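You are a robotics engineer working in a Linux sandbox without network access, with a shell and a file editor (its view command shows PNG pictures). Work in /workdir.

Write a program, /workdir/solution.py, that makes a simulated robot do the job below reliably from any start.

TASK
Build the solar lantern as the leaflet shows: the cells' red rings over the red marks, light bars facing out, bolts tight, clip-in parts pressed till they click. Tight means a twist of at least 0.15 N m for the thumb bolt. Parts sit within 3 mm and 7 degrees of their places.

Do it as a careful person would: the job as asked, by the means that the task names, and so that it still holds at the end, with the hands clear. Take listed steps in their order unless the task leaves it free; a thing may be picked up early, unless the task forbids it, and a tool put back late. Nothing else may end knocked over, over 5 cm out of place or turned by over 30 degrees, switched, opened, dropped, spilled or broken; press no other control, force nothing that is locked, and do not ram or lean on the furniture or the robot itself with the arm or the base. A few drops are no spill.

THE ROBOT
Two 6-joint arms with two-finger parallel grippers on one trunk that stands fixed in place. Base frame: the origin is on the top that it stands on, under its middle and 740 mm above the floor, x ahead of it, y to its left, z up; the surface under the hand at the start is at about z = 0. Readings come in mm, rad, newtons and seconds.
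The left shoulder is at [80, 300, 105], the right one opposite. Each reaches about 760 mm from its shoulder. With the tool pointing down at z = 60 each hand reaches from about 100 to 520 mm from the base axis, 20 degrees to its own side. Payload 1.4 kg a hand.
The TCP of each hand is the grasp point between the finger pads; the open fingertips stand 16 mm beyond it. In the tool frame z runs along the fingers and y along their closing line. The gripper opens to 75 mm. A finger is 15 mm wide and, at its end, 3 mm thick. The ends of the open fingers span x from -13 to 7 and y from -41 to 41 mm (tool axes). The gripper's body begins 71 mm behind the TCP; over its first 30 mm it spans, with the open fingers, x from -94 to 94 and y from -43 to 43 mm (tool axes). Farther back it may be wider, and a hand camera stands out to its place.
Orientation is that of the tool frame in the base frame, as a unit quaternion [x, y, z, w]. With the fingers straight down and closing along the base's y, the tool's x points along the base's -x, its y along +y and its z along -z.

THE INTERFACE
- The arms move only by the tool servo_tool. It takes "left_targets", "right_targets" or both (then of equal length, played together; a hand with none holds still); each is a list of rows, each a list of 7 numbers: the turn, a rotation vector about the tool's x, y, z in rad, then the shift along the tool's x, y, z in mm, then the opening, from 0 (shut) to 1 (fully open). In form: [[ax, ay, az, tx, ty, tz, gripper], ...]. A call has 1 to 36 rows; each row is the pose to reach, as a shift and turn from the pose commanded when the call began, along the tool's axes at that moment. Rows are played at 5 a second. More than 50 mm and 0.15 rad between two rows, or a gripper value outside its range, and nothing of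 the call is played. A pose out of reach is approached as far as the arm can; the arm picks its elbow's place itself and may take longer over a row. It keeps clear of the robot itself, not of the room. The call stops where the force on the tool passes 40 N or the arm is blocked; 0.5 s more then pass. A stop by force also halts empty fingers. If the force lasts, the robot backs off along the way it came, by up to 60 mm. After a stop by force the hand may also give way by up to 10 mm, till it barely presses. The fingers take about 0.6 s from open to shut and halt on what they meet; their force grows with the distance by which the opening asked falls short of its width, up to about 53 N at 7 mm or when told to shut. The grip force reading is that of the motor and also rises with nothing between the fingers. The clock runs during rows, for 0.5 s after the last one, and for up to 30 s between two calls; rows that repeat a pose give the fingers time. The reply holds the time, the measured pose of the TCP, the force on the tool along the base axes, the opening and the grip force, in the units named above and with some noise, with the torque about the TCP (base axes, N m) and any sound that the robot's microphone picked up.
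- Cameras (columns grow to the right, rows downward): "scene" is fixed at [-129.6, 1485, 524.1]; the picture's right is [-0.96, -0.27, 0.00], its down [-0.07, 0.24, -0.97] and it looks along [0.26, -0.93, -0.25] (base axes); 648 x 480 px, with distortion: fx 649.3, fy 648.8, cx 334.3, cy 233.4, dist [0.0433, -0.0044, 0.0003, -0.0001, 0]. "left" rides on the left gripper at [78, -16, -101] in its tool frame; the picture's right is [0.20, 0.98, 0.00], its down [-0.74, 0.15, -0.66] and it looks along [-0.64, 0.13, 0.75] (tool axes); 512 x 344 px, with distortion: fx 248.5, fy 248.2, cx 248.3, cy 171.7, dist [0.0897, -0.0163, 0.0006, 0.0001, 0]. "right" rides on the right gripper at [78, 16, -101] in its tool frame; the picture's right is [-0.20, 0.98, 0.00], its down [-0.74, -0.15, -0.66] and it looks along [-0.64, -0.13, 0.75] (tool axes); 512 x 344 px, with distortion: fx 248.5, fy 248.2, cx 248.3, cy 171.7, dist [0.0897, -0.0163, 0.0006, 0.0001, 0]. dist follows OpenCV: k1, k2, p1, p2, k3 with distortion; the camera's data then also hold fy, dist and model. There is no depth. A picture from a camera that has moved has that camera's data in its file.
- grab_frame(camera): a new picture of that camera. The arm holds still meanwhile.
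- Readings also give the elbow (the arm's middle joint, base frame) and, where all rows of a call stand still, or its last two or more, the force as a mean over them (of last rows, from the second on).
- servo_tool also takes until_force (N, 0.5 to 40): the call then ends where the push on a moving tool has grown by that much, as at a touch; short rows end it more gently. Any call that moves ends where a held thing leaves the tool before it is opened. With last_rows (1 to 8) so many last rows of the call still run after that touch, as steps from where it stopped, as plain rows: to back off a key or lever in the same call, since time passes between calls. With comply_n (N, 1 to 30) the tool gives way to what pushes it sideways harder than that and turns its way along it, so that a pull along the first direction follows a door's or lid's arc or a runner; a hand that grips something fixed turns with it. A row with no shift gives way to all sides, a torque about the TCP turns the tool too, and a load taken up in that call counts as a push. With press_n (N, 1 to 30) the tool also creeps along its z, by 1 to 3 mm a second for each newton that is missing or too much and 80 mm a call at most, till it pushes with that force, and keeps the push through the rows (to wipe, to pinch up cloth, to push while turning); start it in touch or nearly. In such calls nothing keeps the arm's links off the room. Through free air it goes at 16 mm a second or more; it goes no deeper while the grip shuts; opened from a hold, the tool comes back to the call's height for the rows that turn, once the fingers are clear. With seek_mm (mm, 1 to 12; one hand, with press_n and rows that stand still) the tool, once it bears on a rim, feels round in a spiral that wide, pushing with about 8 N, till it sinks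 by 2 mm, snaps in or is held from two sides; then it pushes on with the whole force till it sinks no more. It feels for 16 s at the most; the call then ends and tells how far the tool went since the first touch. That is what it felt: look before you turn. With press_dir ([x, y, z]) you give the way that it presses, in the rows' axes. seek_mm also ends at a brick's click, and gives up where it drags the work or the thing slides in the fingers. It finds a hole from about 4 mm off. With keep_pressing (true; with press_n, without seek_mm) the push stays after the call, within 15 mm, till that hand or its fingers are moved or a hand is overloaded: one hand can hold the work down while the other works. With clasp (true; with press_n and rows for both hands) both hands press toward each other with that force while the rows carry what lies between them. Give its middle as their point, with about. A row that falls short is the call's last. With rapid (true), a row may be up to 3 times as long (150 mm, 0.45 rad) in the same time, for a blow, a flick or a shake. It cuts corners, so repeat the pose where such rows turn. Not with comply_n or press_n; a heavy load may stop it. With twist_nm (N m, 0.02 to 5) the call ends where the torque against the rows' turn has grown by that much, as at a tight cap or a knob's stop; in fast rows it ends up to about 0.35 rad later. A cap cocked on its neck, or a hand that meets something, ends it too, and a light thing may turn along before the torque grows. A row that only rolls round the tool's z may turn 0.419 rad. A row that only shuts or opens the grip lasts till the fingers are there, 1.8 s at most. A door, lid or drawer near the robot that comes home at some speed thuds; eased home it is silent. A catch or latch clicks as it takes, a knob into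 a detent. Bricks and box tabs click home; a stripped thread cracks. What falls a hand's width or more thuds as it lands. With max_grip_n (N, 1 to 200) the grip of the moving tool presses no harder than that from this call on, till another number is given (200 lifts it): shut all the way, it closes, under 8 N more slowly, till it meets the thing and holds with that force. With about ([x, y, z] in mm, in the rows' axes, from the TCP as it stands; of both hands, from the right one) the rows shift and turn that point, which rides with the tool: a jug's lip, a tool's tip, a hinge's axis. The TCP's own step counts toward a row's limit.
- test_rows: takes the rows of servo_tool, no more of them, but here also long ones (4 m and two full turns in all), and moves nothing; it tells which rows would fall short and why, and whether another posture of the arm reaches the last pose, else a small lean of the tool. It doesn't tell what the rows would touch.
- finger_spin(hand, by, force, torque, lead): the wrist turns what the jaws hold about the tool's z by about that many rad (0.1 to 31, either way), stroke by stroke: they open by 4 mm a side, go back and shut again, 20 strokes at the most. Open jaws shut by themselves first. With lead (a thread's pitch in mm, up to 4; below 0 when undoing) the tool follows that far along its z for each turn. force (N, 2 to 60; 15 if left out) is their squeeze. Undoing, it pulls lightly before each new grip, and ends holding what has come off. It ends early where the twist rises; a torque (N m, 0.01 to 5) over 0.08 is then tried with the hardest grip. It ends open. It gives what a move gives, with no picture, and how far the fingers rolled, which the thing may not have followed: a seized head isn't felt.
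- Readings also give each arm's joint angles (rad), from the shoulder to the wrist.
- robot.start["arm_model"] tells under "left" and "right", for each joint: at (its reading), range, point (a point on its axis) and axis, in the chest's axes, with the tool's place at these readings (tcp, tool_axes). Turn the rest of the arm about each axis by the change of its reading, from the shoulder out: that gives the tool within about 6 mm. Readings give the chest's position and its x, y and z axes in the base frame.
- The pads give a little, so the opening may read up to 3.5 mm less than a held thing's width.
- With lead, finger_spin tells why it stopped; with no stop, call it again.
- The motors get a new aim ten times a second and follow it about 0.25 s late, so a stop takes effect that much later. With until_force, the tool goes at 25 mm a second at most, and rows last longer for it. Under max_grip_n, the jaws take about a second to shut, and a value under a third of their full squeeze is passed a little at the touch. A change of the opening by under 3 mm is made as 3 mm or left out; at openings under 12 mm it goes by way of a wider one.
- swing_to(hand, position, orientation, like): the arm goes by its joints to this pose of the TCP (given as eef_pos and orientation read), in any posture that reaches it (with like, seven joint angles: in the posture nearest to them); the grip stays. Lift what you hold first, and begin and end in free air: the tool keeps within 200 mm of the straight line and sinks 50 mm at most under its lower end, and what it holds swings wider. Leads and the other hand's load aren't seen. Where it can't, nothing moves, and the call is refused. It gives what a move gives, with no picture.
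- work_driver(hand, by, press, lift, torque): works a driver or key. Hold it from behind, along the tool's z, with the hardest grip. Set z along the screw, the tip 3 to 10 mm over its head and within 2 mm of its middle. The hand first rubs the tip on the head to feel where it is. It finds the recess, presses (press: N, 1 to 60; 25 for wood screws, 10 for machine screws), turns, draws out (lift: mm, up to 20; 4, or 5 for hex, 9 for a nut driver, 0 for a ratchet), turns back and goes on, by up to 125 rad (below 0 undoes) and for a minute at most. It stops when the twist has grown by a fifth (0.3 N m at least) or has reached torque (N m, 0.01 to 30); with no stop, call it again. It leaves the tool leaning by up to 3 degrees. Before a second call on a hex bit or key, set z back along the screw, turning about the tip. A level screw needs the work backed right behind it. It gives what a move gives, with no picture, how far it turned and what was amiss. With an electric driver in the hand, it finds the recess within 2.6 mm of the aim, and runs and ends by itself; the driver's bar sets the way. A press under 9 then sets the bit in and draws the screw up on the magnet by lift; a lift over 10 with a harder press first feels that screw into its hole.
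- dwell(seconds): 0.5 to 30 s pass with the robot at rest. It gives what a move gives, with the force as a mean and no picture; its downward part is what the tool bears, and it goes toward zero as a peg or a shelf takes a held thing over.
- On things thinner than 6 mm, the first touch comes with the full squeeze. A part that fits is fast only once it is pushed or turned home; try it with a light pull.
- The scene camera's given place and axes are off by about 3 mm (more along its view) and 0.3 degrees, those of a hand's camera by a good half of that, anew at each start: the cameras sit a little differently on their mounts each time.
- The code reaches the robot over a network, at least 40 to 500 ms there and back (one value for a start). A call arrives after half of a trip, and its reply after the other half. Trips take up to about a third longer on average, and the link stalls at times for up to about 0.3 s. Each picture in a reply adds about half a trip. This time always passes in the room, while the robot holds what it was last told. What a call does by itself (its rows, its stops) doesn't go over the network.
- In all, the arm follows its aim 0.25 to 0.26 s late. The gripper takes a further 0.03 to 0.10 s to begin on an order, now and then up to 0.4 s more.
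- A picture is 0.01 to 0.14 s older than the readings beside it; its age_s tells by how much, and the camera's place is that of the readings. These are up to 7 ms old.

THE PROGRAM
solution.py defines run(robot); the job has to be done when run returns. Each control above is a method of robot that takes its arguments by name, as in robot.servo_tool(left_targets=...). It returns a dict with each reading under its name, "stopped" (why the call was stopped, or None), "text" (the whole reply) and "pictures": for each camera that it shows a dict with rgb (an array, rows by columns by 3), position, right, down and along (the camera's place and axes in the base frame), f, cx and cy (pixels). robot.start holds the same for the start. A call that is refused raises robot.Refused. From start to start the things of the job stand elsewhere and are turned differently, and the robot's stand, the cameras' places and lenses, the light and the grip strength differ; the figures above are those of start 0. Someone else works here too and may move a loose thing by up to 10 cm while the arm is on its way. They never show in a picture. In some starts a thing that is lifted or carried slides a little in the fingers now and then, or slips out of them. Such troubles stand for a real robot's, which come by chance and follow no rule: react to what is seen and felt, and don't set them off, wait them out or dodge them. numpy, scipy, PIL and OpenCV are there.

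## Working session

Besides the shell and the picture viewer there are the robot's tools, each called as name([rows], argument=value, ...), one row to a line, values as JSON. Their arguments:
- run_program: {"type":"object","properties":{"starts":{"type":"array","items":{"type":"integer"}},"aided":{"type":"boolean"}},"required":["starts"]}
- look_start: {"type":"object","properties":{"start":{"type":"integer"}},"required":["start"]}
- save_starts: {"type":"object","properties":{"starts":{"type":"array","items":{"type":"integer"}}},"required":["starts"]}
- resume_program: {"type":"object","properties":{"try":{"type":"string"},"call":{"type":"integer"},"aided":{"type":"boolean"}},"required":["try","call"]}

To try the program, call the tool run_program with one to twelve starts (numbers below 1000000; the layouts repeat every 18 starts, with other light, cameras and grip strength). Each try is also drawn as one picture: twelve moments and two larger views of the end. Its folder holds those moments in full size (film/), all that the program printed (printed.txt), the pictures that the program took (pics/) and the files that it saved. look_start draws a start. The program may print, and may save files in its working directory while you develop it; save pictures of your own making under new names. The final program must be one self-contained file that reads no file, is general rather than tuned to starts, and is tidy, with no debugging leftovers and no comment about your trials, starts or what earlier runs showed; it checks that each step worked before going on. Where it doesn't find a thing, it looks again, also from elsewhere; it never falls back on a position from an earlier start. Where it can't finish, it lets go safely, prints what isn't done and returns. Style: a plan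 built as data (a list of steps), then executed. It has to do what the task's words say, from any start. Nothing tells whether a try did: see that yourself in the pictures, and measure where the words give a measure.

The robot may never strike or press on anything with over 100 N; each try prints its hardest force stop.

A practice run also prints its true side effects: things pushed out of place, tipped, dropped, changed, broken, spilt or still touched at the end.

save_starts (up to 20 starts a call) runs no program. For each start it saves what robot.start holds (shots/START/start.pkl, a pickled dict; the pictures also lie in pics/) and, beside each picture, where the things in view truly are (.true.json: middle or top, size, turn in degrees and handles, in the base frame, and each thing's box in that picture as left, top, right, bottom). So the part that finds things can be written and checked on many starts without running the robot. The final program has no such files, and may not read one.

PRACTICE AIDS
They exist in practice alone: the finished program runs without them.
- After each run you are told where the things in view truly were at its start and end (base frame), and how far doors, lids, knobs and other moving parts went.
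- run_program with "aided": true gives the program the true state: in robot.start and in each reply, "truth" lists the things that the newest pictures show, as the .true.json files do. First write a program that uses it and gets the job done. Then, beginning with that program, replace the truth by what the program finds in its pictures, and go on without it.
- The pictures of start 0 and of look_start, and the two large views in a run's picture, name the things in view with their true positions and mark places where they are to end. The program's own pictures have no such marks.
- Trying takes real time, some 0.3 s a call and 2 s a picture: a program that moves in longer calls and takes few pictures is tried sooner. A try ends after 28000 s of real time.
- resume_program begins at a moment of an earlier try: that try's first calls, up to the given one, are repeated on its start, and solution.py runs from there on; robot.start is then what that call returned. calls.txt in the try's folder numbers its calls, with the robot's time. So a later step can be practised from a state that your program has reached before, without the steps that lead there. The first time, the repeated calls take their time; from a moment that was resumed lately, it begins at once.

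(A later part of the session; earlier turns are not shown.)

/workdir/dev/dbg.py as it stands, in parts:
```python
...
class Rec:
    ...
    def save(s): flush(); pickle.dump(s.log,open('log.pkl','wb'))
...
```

```bash
cd /workdir; ls runs/042_start78; ls runs/042_start78/pics | wc -l; cat runs/042_start78/printed.txt; tail -n 130 runs/042_start78/calls.txt | cut -c1-220; cat dev/check.py; cat dev/audit.py
```

```text
calls.txt
film
film.png
pics
printed.txt
solution.py
462
mirror disc: the disc does not sit right; trying again
thumb bolt 1: the lantern is not where it was; trying again
Stopped: the foot is not to be found
Not done: thumb bolt 1, thumb bolt 2, tightening thumb bolt 1, tightening thumb bolt 2, solar panel, handle
643 1105.2 s servo_tool
644 1106.5 s servo_tool
645 1107.5 s servo_tool
646 1109.3 s servo_tool
647 1110.7 s servo_tool
648 1112.8 s servo_tool
649 1112.8 s grab_frame
650 1113.0 s grab_frame
651 1114.5 s servo_tool
652 1116.2 s servo_tool
653 1117.6 s servo_tool
654 1118.6 s servo_tool
655 1120.3 s servo_tool
656 1122.1 s servo_tool
657 1124.1 s servo_tool
658 1126.2 s servo_tool
659 1128.0 s servo_tool
660 1129.7 s servo_tool
661 1131.5 s servo_tool
662 1133.2 s servo_tool
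663 1135.0 s servo_tool
664 1136.8 s servo_tool
665 1138.7 s servo_tool
666 1140.1 s servo_tool
667 1141.1 s servo_tool
668 1142.8 s servo_tool
669 1144.2 s servo_tool
670 1145.2 s servo_tool
671 1146.9 s servo_tool
672 1148.7 s servo_tool
673 1150.0 s servo_tool
674 1156.5 s servo_tool
675 1156.6 s grab_frame
676 1156.7 s grab_frame
677 1164.6 s servo_tool
678 1164.7 s grab_frame
679 1174.1 s servo_tool
680 1174.2 s grab_frame
681 1184.7 s servo_tool
682 1185.7 s servo_tool
683 1185.8 s grab_frame
684 1196.6 s servo_tool
685 1196.6 s grab_frame
686 1201.8 s servo_tool
687 1201.8 s grab_frame
688 1213.5 s servo_tool
689 1214.9 s servo_tool
690 1214.9 s grab_frame
691 1225.1 s servo_tool
692 1225.2 s grab_frame
693 1237.4 s servo_tool
694 1237.5 s grab_frame
695 1248.4 s servo_tool
696 1248.4 s grab_frame
697 1258.8 s servo_tool
698 1262.4 s servo_tool
699 1262.4 s grab_frame
700 1272.5 s servo_tool
701 1272.6 s grab_frame
702 1278.4 s servo_tool
703 1278.5 s grab_frame
704 1289.2 s servo_tool
705 1289.3 s grab_frame
706 1299.4 s servo_tool
707 1299.4 s grab_frame
708 1308.0 s servo_tool
709 1308.1 s grab_frame
710 1317.9 s servo_tool
711 1317.9 s grab_frame
712 1328.4 s servo_tool
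713 1328.4 s grab_frame
714 1338.4 s servo_tool
715 1339.2 s servo_tool
716 1339.2 s grab_frame
717 1347.5 s servo_tool
718 1351.7 s servo_tool
719 1351.8 s grab_frame
720 1358.2 s servo_tool
721 1358.3 s grab_frame
722 1365.4 s servo_tool
723 1365.4 s grab_frame
724 1378.3 s servo_tool
725 1378.4 s grab_frame
726 1389.7 s servo_tool
727 1389.7 s grab_frame
728 1398.5 s servo_tool
729 1398.6 s grab_frame
730 1410.4 s servo_tool
731 1410.4 s grab_frame
732 1421.3 s servo_tool
733 1421.3 s grab_frame
734 1424.8 s swing_to
735 1429.5 s servo_tool
736 1429.6 s grab_frame
737 1438.5 s servo_tool
738 1438.6 s grab_frame
739 1446.3 s servo_tool
740 1446.5 s grab_frame
741 1452.6 s servo_tool
742 1452.7 s grab_frame
743 1463.8 s servo_tool
744 1463.8 s grab_frame
745 1474.6 s servo_tool
746 1474.7 s grab_frame
747 1484.0 s servo_tool
748 1484.1 s grab_frame
749 1493.3 s servo_tool
750 1493.3 s grab_frame
751 1504.5 s servo_tool
752 1509.3 s servo_tool
753 1509.3 s grab_frame
754 1521.3 s servo_tool
755 1522.1 s servo_tool
756 1522.1 s grab_frame
757 1534.0 s servo_tool
758 1534.1 s grab_frame
759 1544.6 s servo_tool
760 1544.7 s grab_frame
761 1554.0 s servo_tool
762 1554.0 s grab_frame
763 1560.4 s servo_tool
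764 1560.4 s grab_frame
765 1562.2 s servo_tool
766 1564.0 s servo_tool
767 1564.8 s servo_tool
768 1566.3 s servo_tool
769 1568.1 s servo_tool
770 1568.1 s grab_frame
771 1572.9 s servo_tool
772 1576.7 s servo_tool
"audit of aided runs: clicks per step, last true pose of each built part against its seat"
import sys,glob,pickle,re,numpy as np
SEAT={'lantern cell':[(-15.6,-11,14.7),(-15.6,11,14.7)],'dimmer board':[(38,0,29)],'lantern deck':[(0,0,35)],'port stopper':[(-38,0,37)],'dimmer knob':[(38,0,44)],'lamp core':[(0,0,59)],
 'lantern globe':[(0,0,72)],'mirror disc':[(0,0,109)],'lantern pillar':[(60,0,79),(-60,0,79)],'lantern roof':[(0,0,125.5)],'thumb bolt':[(60,0,77),(-60,0,77)],'wide solar panel':[(0,0,133)],'lantern handle':[(0,0,150)]}
for d in sorted(sum((glob.glob(f'/workdir/runs/{r}_*') for r in sys.argv[1].split(',')),[])):
    L=open(d+'/dbg.txt').read().split('\n'); step=None; clicks={}; odd=[]
    for l in L:
        if m:=re.search('STATE before (.*) t=',l): step=m[1]
        if 'heard' in l:
            for w in re.search('heard: ([^|]*)',l)[1].split(','):
                if w.strip()=='snap': clicks[step]=clicks.get(step,0)+1
                else: odd.append(f'{l.split()[0]}:{step}:{w.strip()}')
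    miss=[s for s in ('first cell','second cell','port stopper','dimmer knob','solar panel','handle') if s not in clicks]
    print(d[-11:],'NO CLICK '+str(miss) if miss else 'clicks ok',{k:v for k,v in clicks.items() if v>1 or k not in('first cell','second cell','port stopper','dimmer knob','solar panel','handle')},odd)
exec(open('/workdir/dev/all.py').read())
for d in sorted(glob.glob(f'/workdir/runs/{sys.argv[1]}_*')):
    log=pickle.load(open(d+'/log.pkl','rb')); bars={}; cells={}; last={}
    for c,n,k,r in log:
        T=r.get('truth') or []
        f=[x for x in T if x['name']=='lantern foot'] or [x for x in T if x['name']=='lantern deck' and abs(x['centre'][2]-35)<1.5]
        if n!='grab_frame' or not f: continue
        F=inv(shift(*f[0]['centre'][:2])@rot_z(f[0]['yaw']))
        for x in T:
            p=apply(F,x['centre']); y=wrap(x['yaw']-f[0]['yaw'])
            if x['name']=='light bar' and norm(p[:2])<14 and abs(p[2]-70)<3: bars[round(np.degrees(np.arctan2(p[1],p[0]))/90)%4]=int(wrap(y-90-np.degrees(np.arctan2(p[1],p[0]))))
            if x['name']=='lantern cell' and norm(p[:2])<20 and p[2]<16: cells[int(np.sign(p[1]))]=int(y)
            if norm(p[:2])<65 and 'holder' not in x['name']: last[x['name'].split()[-1]+(str(int(np.sign(p[0]))) if x['name'].split()[-1] in('bolt','pillar') else '')]=(p.round().astype(int).tolist(),x.get('tilt'))
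    marks=[l for l in open(d+'/dbg.txt') if ' lead foot' in l]
    print(d[-2:],'bars off-out deg',list(bars.values()),'cells',sorted(cells.items()),marks[-1].split('False')[-1].strip() if marks else '',{k:last.get(k) for k in('board','knob','panel','handle')})
```

View /workdir/runs/042_start78/film.png

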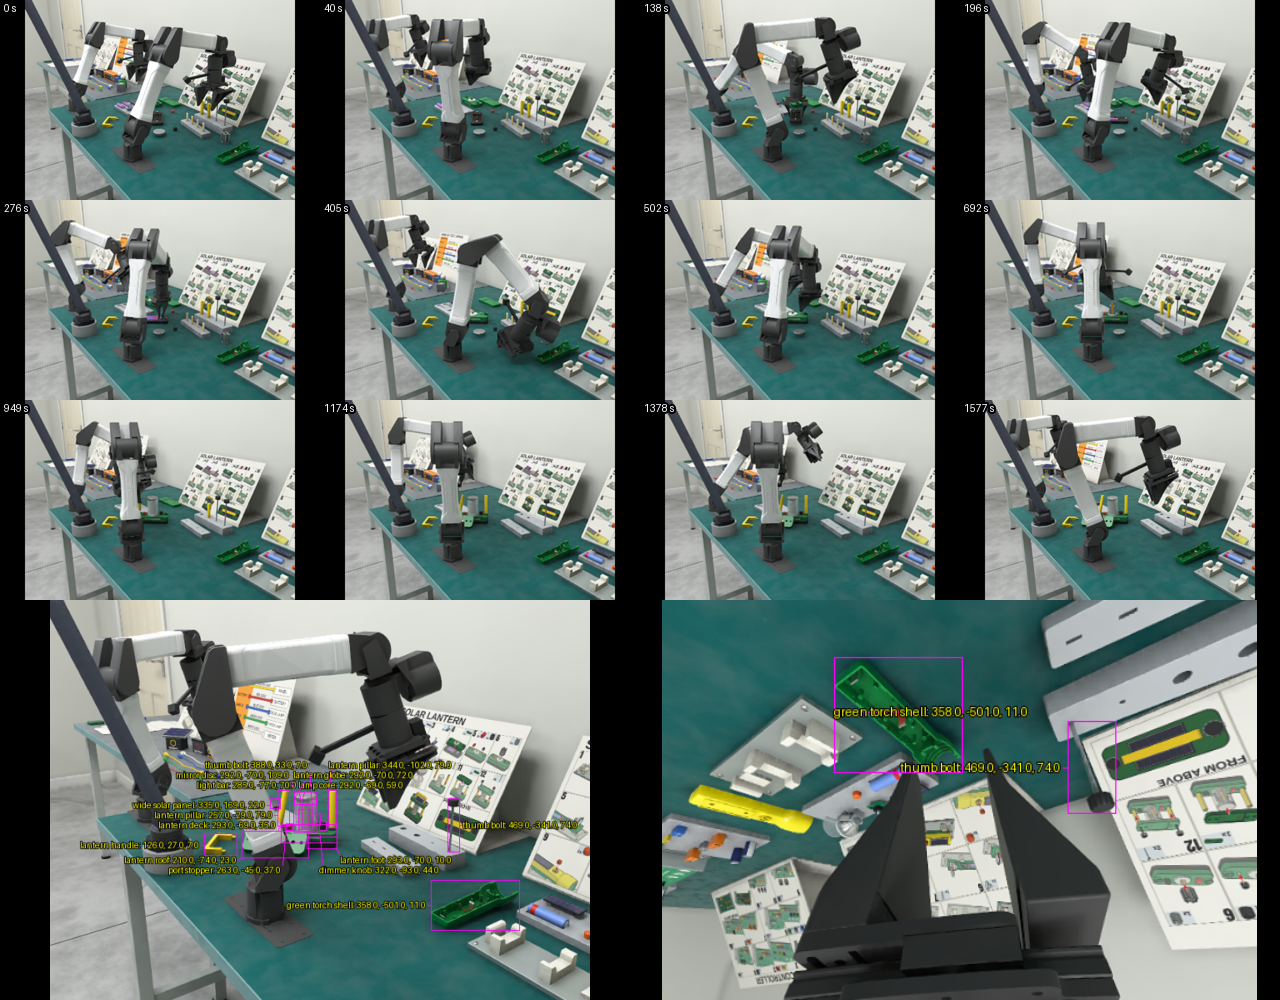

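```bash
cd /workdir; ls runs/042_start78/pics | grep png | tr '\n' ' ' | cut -c1-5000; echo; sed -n 560,650p runs/042_start78/calls.txt | tr '\n' ';'; cat src/85_build.py
```

```text
000_left.png 000_right.png 000_scene.png 007_left.png 009_left.png 012_left.png 014_left.png 017_left.png 019_left.png 022_left.png 026_right.png 028_right.png 030_right.png 033_right.png 035_right.png 038_right.png 040_right.png 045_right.png 049_left.png 059_left.png 062_left.png 069_left.png 072_left.png 081_left.png 085_right.png 086_left.png 088_right.png 089_left.png 100_left.png 107_left.png 111_right.png 112_left.png 114_right.png 115_left.png 127_left.png 128_right.png 142_right.png 150_right.png 153_left.png 154_right.png 156_left.png 157_right.png 166_right.png 167_left.png 169_left.png 176_left.png 180_right.png 181_left.png 184_right.png 185_left.png 187_right.png 188_left.png 201_left.png 202_right.png 206_right.png 215_right.png 218_right.png 224_right.png 227_right.png 236_right.png 238_right.png 245_right.png 247_right.png 254_right.png 258_left.png 259_right.png 261_left.png 262_right.png 280_right.png 287_right.png 290_left.png 291_right.png 293_left.png 294_right.png 308_right.png 315_right.png 318_left.png 319_right.png 321_left.png 322_right.png 332_right.png 333_left.png 336_right.png 344_right.png 347_left.png 348_right.png 350_left.png 351_right.png 361_right.png 362_left.png 364_right.png 372_right.png 376_left.png 377_right.png 379_left.png 380_right.png 388_right.png 389_left.png 392_right.png 401_right.png 405_left.png 406_right.png 408_left.png 409_right.png 411_left.png 412_right.png 414_left.png 415_right.png 427_right.png 428_left.png 430_right.png 437_right.png 440_left.png 441_right.png 444_left.png 445_right.png 447_left.png 448_right.png 456_right.png 457_left.png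 460_left.png 469_left.png 473_right.png 474_left.png 476_right.png 477_left.png 490_left.png 491_right.png 494_right.png 501_right.png 504_left.png 505_right.png 507_left.png 508_right.png 515_right.png 516_left.png 518_right.png 520_left.png 522_right.png 529_right.png 532_left.png 533_right.png 535_left.png 536_right.png 548_left.png 549_right.png 564_left.png 565_right.png 574_right.png 575_left.png 577_right.png 585_right.png 590_left.png 591_right.png 593_left.png 594_right.png 601_right.png 602_left.png 604_right.png 613_right.png 616_left.png 617_right.png 619_left.png 620_right.png 628_right.png 629_left.png 631_left.png 639_left.png 643_right.png 644_left.png 646_right.png 647_left.png 649_right.png 650_left.png 659_left.png 660_right.png 663_right.png 671_right.png 675_left.png 676_right.png 678_left.png 679_right.png 681_left.png 682_right.png 684_left.png 685_right.png 698_left.png 699_right.png 724_left.png 725_right.png 727_left.png 730_left.png 733_left.png 735_left.png 737_left.png 740_left.png 742_left.png 745_left.png 747_left.png 750_left.png 752_left.png 754_left.png 756_left.png 758_left.png 761_left.png 763_left.png 765_left.png 768_left.png 771_left.png 773_left.png 775_left.png 778_left.png 780_left.png 782_left.png 784_left.png 786_left.png 789_left.png 791_left.png 793_left.png 796_left.png 798_left.png 800_left.png 802_left.png 804_left.png 807_left.png 810_left.png 813_left.png 815_left.png 817_left.png 819_right.png 825_right.png 

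560 969.5 s servo_tool;561 970.5 s servo_tool;562 971.5 s servo_tool;563 972.9 s servo_tool;564 973.8 s servo_tool;565 975.4 s servo_tool;566 977.3 s servo_tool;567 977.4 s grab_frame;568 985.0 s servo_tool;569 988.8 s servo_tool;570 988.9 s grab_frame;571 989.0 s grab_frame;572 991.3 s servo_tool;573 991.3 s grab_frame;574 991.4 s grab_frame;575 993.3 s servo_tool;576 994.2 s servo_tool;577 996.0 s servo_tool;578 996.8 s servo_tool;579 998.3 s servo_tool;580 1000.7 s servo_tool;581 1000.8 s grab_frame;582 1001.1 s grab_frame;583 1007.3 s servo_tool;584 1007.4 s grab_frame;585 1008.7 s servo_tool;586 1010.1 s servo_tool;587 1011.0 s servo_tool;588 1012.0 s servo_tool;589 1013.4 s servo_tool;590 1014.9 s servo_tool;591 1016.5 s servo_tool;592 1016.5 s grab_frame;593 1020.1 s servo_tool;594 1023.4 s servo_tool;595 1028.3 s servo_tool;596 1028.4 s grab_frame;597 1028.5 s grab_frame;598 1034.3 s servo_tool;599 1034.4 s grab_frame;600 1034.5 s grab_frame;601 1036.2 s servo_tool;602 1036.3 s grab_frame;603 1036.4 s grab_frame;604 1038.4 s servo_tool;605 1039.4 s servo_tool;606 1041.3 s servo_tool;607 1043.5 s servo_tool;608 1045.1 s servo_tool;609 1045.8 s servo_tool;610 1047.2 s servo_tool;611 1049.0 s servo_tool;612 1049.0 s grab_frame;613 1049.3 s grab_frame;614 1057.0 s servo_tool;615 1057.0 s grab_frame;616 1058.3 s servo_tool;617 1059.7 s servo_tool;618 1060.7 s servo_tool;619 1061.7 s servo_tool;620 1063.0 s servo_tool;621 1064.6 s servo_tool;622 1066.5 s servo_tool;623 1066.6 s grab_frame;624 1071.8 s servo_tool;625 1075.2 s servo_tool;626 1079.0 s servo_tool;627 1079.1 s grab_frame;628 1079.2 s grab_frame;629 1086.1 s servo_tool;630 1086.2 s grab_frame;631 1086.3 s grab_frame;632 1093.7 s servo_tool;633 1093.8 s grab_frame;634 1093.9 s grab_frame;635 1096.0 s servo_tool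;636 1096.1 s grab_frame;637 1096.2 s grab_frame;638 1097.9 s servo_tool;639 1098.9 s servo_tool;640 1100.7 s servo_tool;641 1102.4 s servo_tool;642 1103.4 s servo_tool;643 1105.2 s servo_tool;644 1106.5 s servo_tool;645 1107.5 s servo_tool;646 1109.3 s servo_tool;647 1110.7 s servo_tool;648 1112.8 s servo_tool;649 1112.8 s grab_frame;650 1113.0 s grab_frame;# ---------------------------------------------------------------- the build

CORE_PLAY = spread_of(0.08, 0.08, 0, 0.15, 0.15, 0.8)
TALL_KINDS = ('bar', 'pillar', 'bolt', 'handle')  # they cannot be left standing on the bench


class Builder(Hands):
    def __init__(self, robot):
        super().__init__(robot)
        self.foot = self.one('foot')
        self.placed = {'foot': (self.foot, UPRIGHT)}
        self.setbacks, self.begun = Counter(), {}

    def lose(self, thing):
        super().lose(thing)
        self.placed = {name: entry for name, entry in self.placed.items() if entry[0] is not thing or thing is self.foot}

    def seat_of(self, step):
        """A cell is turned so that its ring comes over the mark in its pocket."""
        turned = step.kind == 'cell' and any(x < CELL_X and y == step.seat[1, 3] for x, y in self.marks)
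        return step.seat @ HALF_TURN if turned else step.seat

    def goal(self, step):
        host, seat = self.placed[step.host]
        return host.pose() @ inv(seat) @ self.seat_of(step)

    def anchors(self, step):
        names = dict.fromkeys(['foot', 'deck', 'roof', step.host])
        return [self.placed[name][0] for name in names if name in self.placed and self.placed[name][0].kind != 'bolt']

    def see_lantern(self, view, step):
        """Follows the lantern by the parts of it that matter for a step."""
        self.foot.loosen(level_doubt(self.foot.pose(), 0.6, 0.02, 0.02, 0.5))
        anchors = self.anchors(step)
        if anchors[-1].kind == 'core':
            anchors[-1].loosen(CORE_PLAY)
        before = view.scene(self.foot, [thing for thing in self.things if self.root_of(thing) is not self.foot])[1:]
        plain = any(view.shows(apply(thing.pose(), thing.shape.skin), before).mean() > 0.6 for thing in anchors)
        for shaken in (0, 1):
            self.foot.loosen(shaken * level_doubt(self.foot.pose(), 6, 0.02, 0.02, 5))
            scores = [score for thing in anchors for score in [self.eyes.observe(view, thing, 0.42)] if score is not None]
            if not plain or max(scores, default=1) > 0.42:
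                return
        self.lose(self.foot)
        raise Setback('the lantern is not where it was')

    def rate_sites(self, steps):
        """Poses for the foot, with the costs of doing the steps there."""
        lantern = self.family(self.foot)
        places = [(x, y) for x in range(150, 431, 28) for y in range(-180, 331, 34)]
        sites, costs = free_spots(self.room(*lantern), self.foot.shape, UPRIGHT, places, range(0, 360, 20))
        keep = np.argsort(costs + norm(sites[:, :2, 3] - (230, 0)) / 40)[:360]
        sites, costs = np.r_[[self.foot.pose()], sites[keep]], np.r_[0, costs[keep]]
        spans = cdist(sites[:, :2, 3], [arm.base[:2, 3] for arm in self.arms])
        costs += (np.maximum(200 - spans, 0) / 4 + np.maximum(spans - 520, 0) / 12).sum(1)
        scene = [(thing.shape, inv(self.foot.pose()) @ thing.pose()) for thing in lantern]
        gone = list(lantern)
        for step in (step for step in steps if isinstance(step, Step)):
            part = next((thing for thing in self.things if thing.kind == step.kind and thing not in gone), None)
            gone.append(part)
            if part.known and step.kind not in ('knob', 'core', 'globe', 'disc', 'pillar'):
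                grasps, least = some_grasps(step.kind), np.inf
                pick = Pick(self.room(*gone), step.kind, part.pose(), self.lift_of(part))
                for arm in self.arms:
                    picks = end_costs(pick, arm, grasps)
                    if step.kind in ('stopper', 'handle'):
                        rest = lying(part.shape, LAYS.get(step.kind, part.looks.rests)[0])
                        picks = np.minimum(picks, REGRASP + table_grasps(arm, step.kind, grasps, rest))
                    if step.kind != 'stopper':
                        picks = np.minimum(picks, HANDOVER)
                    least = np.minimum(least, spot_costs(arm, step.kind, grasps, grasps.cost + picks, sites, self.seat_of(step),
                                                         scene, step.entry + 12, min(step.drop, 16)))
                costs = costs + np.minimum(least, 40)
            scene = scene + [(part.shape, step.seat)]
        return sites, costs

    def set_down(self, part, goal):
        """Moves a part to another place on the bench."""
        place = Place(self.room(*self.family(part)), part.kind, [goal], 22, 0)
        move = plan_move(self.arms, grasps_of(part.kind), self.pick_of(part), place)
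        if not move:
            return False
        self.take(part, move)
        self.lay_down(move)
        return True

    def lay_down(self, move):
        arm, part = move.arm, move.arm.held
        goal = move.place.tool @ inv(move.hold)
        goal = goal @ nearest_twin(part.kind, goal, move.place.tool @ part.local)
        if not self.travel(arm, arm.joints_for(raised(goal @ inv(part.local), 22))):
            raise Setback(f'no way to lay the {part.kind} down')
        self.see_held(self.snap(arm), part)
        arm.slide_to(raised(goal @ inv(part.local), 4), 6)
        arm.slide_to(raised(goal @ inv(part.local), -1.5), 2, free=False)
        part.lay(settled(part.shape, part.pose()), 2, 3)
        part.tried = []
        self.let_go(arm, move.place.opening, move.back)
        self.see_lying(self.snap(arm), part)

    def put_aside(self, arm):
        """Lays what a hand holds on a free spot of the bench, in a way that its grip allows."""
        part, room = arm.held, self.room(*self.family(arm.held))
        ways = [*LAYS.get(part.kind, ()), *part.looks.rests, UPRIGHT]
        for (clear, drop), way in itertools.product(((18, 0), (10, 6), (6, 24)), ways + [way @ HALF_TURN for way in ways]):
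            lay = lying(part.shape, way)
            frames, costs = free_spots(room, part.shape, lay, SPARE_PLACES, range(0, 360, 30), clear)
            rows = np.argsort(costs + norm(frames[:, :2, 3] - arm.base[:2, 3] - (260, 0)) / 150)
            for batch in np.array_split(frames[rows[:240]], 4) if len(rows) > 4 else ():
                move = self.plan_held(arm, Place(room, part.kind, batch @ lay, 22 + drop, drop))
                if move:
                    self.lay_down(move)
                    return self.examine(part, [])
        raise Trouble(f'there is no place to put the {part.kind} down')

    def free_hands(self):
        for arm in self.arms:
            if arm.held:
                self.put_aside(arm)

    def stand_foot(self, steps):
        self.free_hands()
        if self.shove(self.foot):
            raise Setback('the foot had to be pushed')
        sites, costs = self.rate_sites(steps)
        costs[0] -= 4
        for row in np.argsort(costs)[:12]:
            if row == 0 or self.set_down(self.foot, sites[row]):
                return

    def relay(self, part, step, direct):
        """Lays a part down elsewhere or on another face, so that a hand can take it the way that its step needs.

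        If that cannot be done directly, the part is first laid where more grasps are possible."""
        grasps = some_grasps(part.kind)
        pick, place = self.pick_of(part), self.place_of(step, part)
        picks, places = (np.array([grasps.cost + end_costs(end, arm, grasps) for arm in self.arms]) for end in (pick, place))
        lays = [lying(part.shape, way) for way in LAYS.get(part.kind, part.looks.rests[:1])]
        if direct:
            return any(self.set_down(part, goal) for goal in self.waystations(part, grasps, lays, picks, places, place))
        onward = np.full(len(grasps.cost), np.inf)
        for lay in lays:
            last = table_grasps(self.arms[0], part.kind, grasps, settled(part.shape, lay)) + places.min(0)
            onward = np.minimum(onward, table_grasps(self.arms[0], part.kind, grasps, lay) + last.min())
        now = settled(part.shape, pose(part.pose()[:3, :3]))
        onward[np.isfinite(picks).any(0)] = np.inf
        return any(self.set_down(part, goal) for goal in self.waystations(part, grasps, [now], picks, [grasps.cost + onward] * 2))

    def waystations(self, part, grasps, lays, picks, places, place=None):
        """Poses on the bench that suit both the grasps that bring a part and those that take it on, the best first."""
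        room, options = self.room(part), []
        for number, lay in enumerate(lays):
            frames, costs = free_spots(room, part.shape, lay, SPARE_PLACES, range(0, 360, 30), 18)
            rows = np.argsort(costs + norm(frames[:, :2, 3] - part.middle()[:2]) / 300)[:360]
            frames, costs = frames[rows], costs[rows] + number ** 2
            for end, way in ((picks, lay), (places, settled(part.shape, lay))):
                costs += np.min([spot_costs(arm, part.kind, grasps, own, frames, way, [], 22)
                                 for arm, own in zip(self.arms, end)], 0)
            options += [(cost, frame @ lay) for cost, frame in zip(costs, frames) if np.isfinite(cost)]
        for _, goal in sorted(options, key=lambda option: option[0])[:40]:
            pick = Pick(room, part.kind, settled(part.shape, goal), 22)
            onward = grasps._replace(cost=np.min(places, 0))
            if plan_move(self.arms, onward, pick, place):
                yield goal

    def shove(self, part):
        """Pushes or rakes a part that no hand can take to where one can. Tells whether it did."""
        room, grasps = self.room(part), some_grasps(part.kind)
        if part.parent or plan_move(self.arms, grasps, self.pick_of(part), None):
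            return False
        for start, stroke, goal in shoves(part, self.eyes.dice):
            if room.gaps(skin_balls(part.shape, raised(goal, 1))[None], floor=False) < 8:
                continue
            cost, arm, first, last = min((plan_shove(self.room(), room, arm, start + EZ, stroke) for arm in self.arms),
                                         key=lambda plan: plan[0])
            if (cost < 8 and plan_move(self.arms, grasps, Pick(room, part.kind, goal, 22), None, 12)
                    and self.travel(arm, arm.joints_for(raised(first, 14)), 0)):
                arm.slide_to(raised(first, 6), 3)
                arm.slide_to(raised(last, 6), 5, free=False)
                arm.slide_to(raised(shift(*-4 * unit(stroke)) @ arm.hand.pose(), 30), 8)
                part.local = goal
                self.lose(part)
                return True
        return False

    def place_of(self, step, part):
        return Place(self.room(part), step.kind, [self.goal(step)], step.entry + 12, step.drop)

    def plan_step(self, step):
        """The best part for a step and the way to bring it; a part that has left its holder comes first."""
        parts = [part for part in self.things if part.kind == step.kind and not part.built]
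        if not any(part.known for part in parts) and not any(self.locate(self.root_of(part)) for part in parts):
            raise Trouble(f'the {step.kind} is not to be found')
        parts = [part for part in parts if part.known]
        parts = [part for part in parts if self.root_of(part).kind not in SEATS] or parts
        best = parts[0], None
        for part in parts:
            limit = best[1].cost - 0.5 if best[1] else np.inf
            move = plan_move(self.arms, grasps_of(step.kind), self.pick_of(part), self.place_of(step, part), limit)
            best = (part, move) if move else best
        return best

    def plan_giving(self, part, step):
        """A way to take a part so that it comes to its place by being handed over once, or else twice."""
        pick, place = self.pick_of(part), self.place_of(step, part)
        gives, takes = ({arm: grasps_for(end, arm, part.kind) for arm in self.arms} for end in (pick, place))
        for twice, arm in itertools.product((False, True), self.arms):
            onward = giving_grasps(arm.other, part.kind, takes[arm]) if twice else takes[arm.other]
            for row, _ in meetings(self.room(part), arm, part.kind, gives[arm], onward)[:3]:
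                move = plan_move([arm], Grasps(*[column[[row]] for column in gives[arm]]), pick, None)
                if move:
                    return move
        return None

    def pass_on(self, arm, step):
        """Gets a held part into a grip that suits its step, by handing it over once or twice. Gives the move, or None."""
        part, place = arm.held, self.place_of(step, arm.held)
        move = self.hand_over(arm, grasps_for(place, arm.other, part.kind), place)
        if not move:
            takes = grasps_for(place, arm, part.kind)
            move = self.hand_over(arm, giving_grasps(arm.other, part.kind, takes)) and self.hand_over(arm.other, takes, place)
        return move

    def fetch(self, step):
        """Gets a part for a step into a hand, in a grip that suits the step. Gives the move."""
        for arm in self.arms:
            if arm.held and arm.held.kind == step.kind:
                arm.chances -= 1
                move = arm.chances >= 0 and self.plan_held(arm, self.place_of(step, arm.held))
                move = move or (step.kind in TALL_KINDS and self.pass_on(arm, step))
                if move:
                    return move
                break
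        in_vain = False
        for _ in range(7):
            self.free_hands()
            part, move = self.plan_step(step)
            if move:
                self.take(part, move)
                return move
            if self.relay(part, step, direct=True) or (in_vain and self.relay(part, step, direct=False)):
                continue
            move = self.plan_giving(part, step)
            if move:
                self.take(part, move)
                move = self.pass_on(move.arm, step)
                if move:
                    return move
                in_vain = True
            elif part.tried:
                part.tried = []
            elif not (self.relay(part, step, direct=False) or self.shove(part)):
                break
        raise Trouble(f'no hand can bring the {step.kind} to its place')

    def do(self, step):
        if isinstance(step, Tighten):
            Screwing(self, step).run()
        elif step.name in self.begun and self.begun[step.name].came_home():
            self.begun.pop(step.name).finish()
        else:
            self.begun[step.name] = Fitting(self, step, self.fetch(step))
            self.begun[step.name].run()

    def mend(self, plan):
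        """While fewer clips hold than have been fitted, presses their parts once more, the last first."""
        clips = [step for step in plan if isinstance(step, Step) and step.clip and step.name in self.placed]
        for step in clips[::-1]:
            if self.sounds.count('snap') - self.sounds.count('pop') < len(clips):
                part = self.placed[step.name][0]
                self.poke(apply(part.pose(), part.shape.high * EZ), step.press + 4)

    def recover(self):
        """Looks for whatever has been lost."""
        for thing in self.things:
            if thing.missed and thing.known and not thing.parent:
                self.lose(thing)
            if not thing.known and thing.parent is None and not thing.sought:
                self.locate(thing)
                thing.sought = True
        if not self.foot.known and not self.locate(self.foot):
            raise Trouble('the foot is not to be found')

    def attempt(self, name, action, *arguments):
        """Tells whether an action went through without a setback."""
        if self.setbacks[name] > 8:
            raise Trouble(f'{name} failed time after time')
        try:
            self.recover()
            action(*arguments)
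        except (Setback, self.robot.Refused, ValueError) as setback:  # the last comes of a pose far out of reach
            print(f'{name}: {setback}; trying again', flush=True)
            for arm in self.arms:
                arm.adrift |= not isinstance(setback, Setback)
            self.setbacks[name] += 1
            return False
        return True

    def undone(self, plan):
        return [step for step in plan if step.name not in self.placed]

    def build(self, plan):
        self.survey()
        while not self.attempt('standing the foot', self.stand_foot, plan):
            pass
        while steps := self.undone(plan):
            heard = len(self.sounds)
            self.attempt(steps[0].name, self.do, steps[0])
            if 'pop' in self.sounds[heard:]:
                self.attempt('pressing the clips', self.mend, plan)

    def stand_back(self):
        """Lays down what the hands still hold, and takes them clear."""
        for arm in self.arms:
            with contextlib.suppress(Setback, Trouble, self.robot.Refused):
                if arm.held:
                    self.put_aside(arm)
        for arm in 2 * self.arms:
            with contextlib.suppress(Setback):
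                self.park(arm)
```

```bash
cd /workdir; cat src/83_fitting.py; cat src/80_plan.py
```

```text
# ---------------------------------------------------------------- fitting a held part

SEARCH = [0.55 * np.sqrt(k) * np.array([np.cos(2.4 * k), np.sin(2.4 * k)]) for k in range(15)]
LET_GO = spread_of(0.7, 0.7, 3, 2, 2, 2)
FELT_KINDS = ('stopper', 'knob')  # too small for the hand's own camera to tell how far out they sit


class Fitting:
    """A held part on its way into its seat. Heights are those of the part over its seat."""

    def __init__(self, builder, step, move):
        self.builder, self.step, self.move = builder, step, move
        self.arm, self.part = move.arm, move.arm.held
        self.heard = len(builder.sounds)
        self.twin = nearest_twin(step.kind, builder.goal(step), move.place.tool @ self.part.local)
        self.host = builder.placed[step.host][0]
        self.seat = inv(self.host.pose()) @ self.goal()
        self.askew = 0.0
        self.eyes = builder.begun[step.name].eyes if step.name in builder.begun else []  # where the other hand looked from
        self.aloft = move.place.extra > step.clip + 4  # the fingers have no room to lead the part all the way

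    def goal(self):
        return self.builder.goal(self.step) @ self.twin

    def tool(self, height, aside=(0, 0)):
        return shift(*aside, height) @ self.goal() @ rot_z(self.askew) @ inv(self.part.local)

    def offset(self):
        return self.part.pose()[:3, 3] - self.goal()[:3, 3]

    def clicked(self):
        return self.step.clip > 0 and self.builder.sounds[self.heard:][-1:] == ['snap']

    def doubt(self):
        """How unsure the place of the part over its seat is, sideways, in mm."""
        rows = self.part.pose()[:2, :3]
        doubt = self.builder.belief.doubt(self.part, self.host)[:3, :3]
        return np.sqrt(np.linalg.eigvalsh(rows @ doubt @ rows.T)[-1])

    def sight(self, helper):
        """Looks at the part and at the lantern with both hands' cameras."""
        builder, arm, part = self.builder, self.arm, self.part
        view = builder.snap(arm)
        for each in (view, helper) if helper else (view,):
            builder.see_lantern(each, self.step)
        builder.see_held(view, part, helper)
        slid = twist_of(part.local @ arm.hold)
        if builder.read_details([view, helper or view], part) or norm(slid[:3]) > 5 or abs(slid[4]) > 8 * DEG:
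            self.withdraw()
            raise Setback(f'the {part.kind} does not lie in the fingers as planned')

    def withdraw(self):
        self.arm.slide_to(raised(self.arm.hand.pose(), max(self.step.entry + 12 - self.offset()[2], 1)), 5)

    def sight_anew(self):
        """Like sight, with the other hand's camera at a place unlike its last ones."""
        part, helper = self.part, self.arm.other
        end = spread_over(part.shape.skin[part.shape.skin[:, 2] < part.shape.low[2] + 50], 20)
        points = np.vstack([apply(part.pose(), end), apply(raised(self.goal(), self.step.entry - 10), end)])
        unlike = self.eyes[-2:] or [self.arm.camera.pose()[:3, 3]]
        view = self.builder.view_of(helper, points, pitch=30, unlike=unlike, facing=part.facing())
        self.eyes.append(helper.camera.pose()[:3, 3])
        self.sight(view)

    def approach(self):
        builder, arm, entry = self.builder, self.arm, self.step.entry
        if not builder.travel(arm, arm.joints_for(self.tool(entry + 12))):
            raise Setback('no way to the lantern')
        for _ in range(3):
            self.sight_anew()
            if self.doubt() < 0.8:
                break
        arm.slide_to(self.tool(entry + 4), 4)
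        self.sight(builder.snap(arm.other))

    def lower(self, aside, lowest):
        """Lets the part down in short strokes till it bears on something. Gives its height there."""
        height = self.offset()[2]
        while True:
            self.arm.slide_to(self.tool(max(height - 8.5, lowest - (3.5 if self.aloft else 5)), aside), 2.2, free=False)
            before, height = height, self.offset()[2]
            if height <= lowest or height > before - 5:
                return height

    def learn_height(self, height):
        """The part bears on the rim of its seat at a believed height, which tells how it sits in the fingers."""
        part, miss = self.part, self.step.entry - height
        up, ray = part.pose()[2, :3], unit(apply(inv(part.pose()), self.arm.camera.pose()[:3, 3]))
        part.loosen(block_diag(miss ** 2 * np.outer(ray, ray), np.zeros((3, 3))))
        self.builder.belief.learn(part, self.host, inv(self.host.pose()) @ raised(part.pose(), miss),
                                  block_diag(np.outer(up, up) / 0.7 ** 2, np.zeros((3, 3))))

    def feel(self):
        """Sets the part on the rim beside its seat."""
        entry, aside = self.step.entry, 4.5 * self.builder.foot.pose()[:2, 1]
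        self.arm.slide_to(self.tool(entry + 5, aside), 3)
        height = self.lower(aside, entry - 6)
        if abs(height - entry) < 5:
            self.learn_height(height)
        self.arm.slide_to(raised(self.arm.hand.pose(), 5), 3)

    def astray(self):
        """A bar can go down outside its slot without meeting anything."""
        return self.step.kind == 'bar' and self.offset() @ self.part.facing() > 1.3

    def insert(self):
        """Tries one spot after another, wherever the part catches, till it is down as far as it goes without force."""
        step, arm = self.step, self.arm
        lowest = max(self.move.place.extra, step.clip)
        lowest += np.clip((step.entry - lowest) / 2, 1.5, 4 if step.clip or self.aloft else 2.5)
        caught, drift = step.entry, np.zeros(2)
        if step.kind in FELT_KINDS:
            self.feel()
        for count, spot in enumerate(SEARCH):
            aside = spot - np.clip(drift, -2, 2)
            if LOOKS[step.kind].turns and count > 1:
                self.askew = (-1) ** count * 0.2 * norm(spot) / norm(self.part.shape.high[:2]) / DEG
            arm.slide_to(self.tool(caught + 2.5, aside), 3)
            if count % 4 == 3:
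                self.sight_anew()
            arm.home_on(self.tool(caught + 2.5, aside), 0.6, 1)
            caught = self.lower(aside, lowest)
            drift = 0.6 * drift + 0.2 * (self.offset()[:2] - aside)
            if self.astray():
                caught = step.entry
            elif caught <= max(lowest, 1.15 * step.drop) or self.clicked():
                return
            elif step.kind in ('bar', 'bolt') and count == 0 and 2.6 < abs(caught - step.entry) < 6.5:
                self.learn_height(caught)
                caught = self.offset()[2]
        self.withdraw()
        raise Setback(f'the {step.kind} does not go in')

    def hover(self):
        """Where the fingers cannot lead a part into its seat, they hold it over it, just clear of touching."""
        height, aside = self.lower((0, 0), 0) + 1.5, np.zeros(2)
        self.arm.slide_to(self.tool(height + 1), 2)
        self.sight(self.builder.snap(self.arm.other))
        for count in range(24):
            if norm(self.offset()[:2]) < 0.45 + 0.025 * count and -1 < self.offset()[2] - height < 2:
                break
            self.arm.slide_to(self.tool(height + 5, aside), 3)
            self.arm.slide_to(self.tool(height + 0.3, aside), 2, free=False)
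            aside -= 0.35 * self.offset()[:2]

    def release(self):
        builder, step, arm, part, move = self.builder, self.step, self.arm, self.part, self.move
        if step.press and move.place.extra <= 0.7 * step.clip:
            for force in (step.press, step.press + 6) if step.clip else (step.press,):
                if not self.clicked():
                    builder.push(arm, force, apply(part.local, part.shape.low * EZ))
        part.put(self.host, self.seat, LET_GO)
        builder.let_go(arm, move.place.opening, move.back)

    def inspect(self, afresh):
        """Looks at the part where it should sit, from elsewhere too if need be. Tells whether it was seen."""
        builder, part = self.builder, self.part
        arms = [self.arm, self.arm.other]
        eyes, scores = [arm.camera.pose()[:3, 3] for arm in arms if afresh], [0]
        for count, arm in enumerate(2 * arms):
            points = apply(part.pose(), spread_over(part.shape.skin, 30))
            stay = count < 2 and not afresh
            view = builder.snap(arm) if stay else builder.view_of(arm, points, pitch=35, unlike=eyes, facing=part.facing())
            if view:
                eyes.append(view.camera()[:3, 3])
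                try:
                    builder.see_lantern(view, self.step)
                    scores.append(builder.eyes.observe(view, part, 0.38) or 0)
                except Setback:
                    builder.recover()
            if count and max(scores) > 0.5:
                break
        return max(scores) > (0.48 if self.step.kind == 'bar' else 0.38) and self.offset()[2] > -4

    def misfit(self):
        """How far the part is beside its seat, and how high over it at the most."""
        shifts = apply(self.part.pose(), self.part.shape.skin) - apply(self.goal(), self.part.shape.skin)
        return norm(self.offset()[:2]), max(self.offset()[2], 0.7 * shifts[:, 2].max())

    def secure(self):
        """Presses the part till it clicks or sits. If two looks show it askew, it has to be taken up again."""
        builder, step, part = self.builder, self.step, self.part
        pokes, doubted = 0, False
        while not self.clicked():
            seen = self.inspect(doubted)
            beside, over = self.misfit()
            if seen and beside < 2.8 and over < 2.4 and not step.clip:
                return
            if seen and step.press and pokes < 3 and beside < (2.1 if step.clip else 4) - 0.5 * pokes:
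                builder.poke(apply(part.pose(), part.shape.high * EZ), step.press + 4 * pokes)
                part.loosen(LET_GO)
                pokes += 1
            elif not doubted:
                part.put(self.host, self.seat, 2 * LET_GO)
                doubted = True
            elif seen:
                raise Setback(f'the {part.kind} does not sit right')
            else:
                builder.lose(part)
                raise Setback(f'the {part.kind} is not in its place')
        part.put(self.host, self.seat, IN_SEAT)

    def came_home(self):
        """Whether the part has been found in its seat after a setback."""
        return self.part.known and self.part.parent is self.host and self.misfit()[0] < 2

    def finish(self):
        self.secure()
        self.part.built = True
        self.builder.placed[self.step.name] = self.part, self.builder.seat_of(self.step) @ self.twin

    def run(self):
        self.approach()
        self.part.homes.append((self.host, self.seat))
        self.hover() if self.move.place.extra > self.step.entry else self.insert()
        self.release()
        self.finish()
# ---------------------------------------------------------------- the plan

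# seat: the part's pose in the foot's frame. entry, clip: the heights over the seat at which it first meets what takes it
# and at which its clip stops it. drop: how far over the seat it may be let go. press: the push that sends it home, in N.
Step = namedtuple('Step', 'name kind host seat entry clip drop press')
# twist: in N m, with a margin over the 0.15 that counts as tight.
Tighten = namedtuple('Tighten', 'name host twist')
PLAN = [
    Step('first cell', 'cell', 'foot', shift(CELL_X, CELL_YS[0], 14.7), 9, 5, 3, 16),
    Step('second cell', 'cell', 'foot', shift(CELL_X, CELL_YS[1], 14.7), 9, 5, 3, 16),
    Step('dimmer board', 'board', 'foot', shift(38, 0, 12.2), 3, 0, 1, 8),
    Step('deck', 'deck', 'foot', shift(0, 0, 15), 31, 0, 0, 8),
    Step('port stopper', 'stopper', 'deck', shift(-38, 0, 29.6), 5.8, 2.3, 0, 22),
    Step('dimmer knob', 'knob', 'deck', shift(38, 0, 36.5), 9.7, 2, 0, 22),
    Step('lamp core', 'core', 'deck', shift(0, 0, 39.7), 14.3, 0, 0, 8),
    *[Step(f'light bar {k + 1}', 'bar', 'lamp core', rot_z(90 * k) @ shift(0, -11.05, 44), 33.7, 0, 22, 0) for k in range(4)],
    Step('globe', 'globe', 'deck', shift(0, 0, 35.4), 60.6, 0, 0, 0),
    Step('mirror disc', 'disc', 'globe', shift(0, 0, 100.4), 9, 0, 4, 0),
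    *[Step(f'pillar {k + 1}', 'pillar', 'deck', shift(x, 0, 35.4), 7.7, 0, 0, 0) for k, x in enumerate(BOLT_XS)],
    Step('roof', 'roof', 'deck', shift(0, 0, 117.5), 6, 0, 0, 8),
    *[Step(f'thumb bolt {k + 1}', 'bolt', 'roof', shift(x, 0, 12), 121.5, 0, 0, 0) for k, x in enumerate(BOLT_XS)],
    *[Tighten(f'tightening thumb bolt {k}', f'thumb bolt {k}', 0.2) for k in (1, 2)],
    Step('solar panel', 'panel', 'roof', shift(0, 0, 131.9), 1.6, 1, 5, 22),
    Step('handle', 'handle', 'roof', shift(0, 0, 133.5), 7.6, 2, 3, 22),
]
```

```bash
cd /workdir; python3 - <<'P'
from PIL import Image, ImageDraw
import glob
def sheet(names,out,cols=3,sc=1.0):
    ims=[Image.open(f'runs/042_start78/pics/{n}.png').convert('RGB') for n in names]
    w,h=int(512*sc),int(344*sc)
    S=Image.new('RGB',(w*cols,h*((len(ims)+cols-1)//cols)))
    for i,(n,im) in enumerate(zip(names,ims)):
        im=im.resize((w,h)); ImageDraw.Draw(im).text((4,4),n,fill=(255,255,0)); S.paste(im,(i%cols*w,i//cols*h))
    S.save(out)
sheet('601_right 602_left 619_left 620_right 628_right 629_left 643_right 644_left 646_right'.split(),'/tmp/a.png')
sheet('647_left 649_right 650_left 659_left 660_right 675_left 676_right 678_left 679_right 684_left 685_right 698_left'.split(),'/tmp/b.png')
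P
```

```text
(no output)
```

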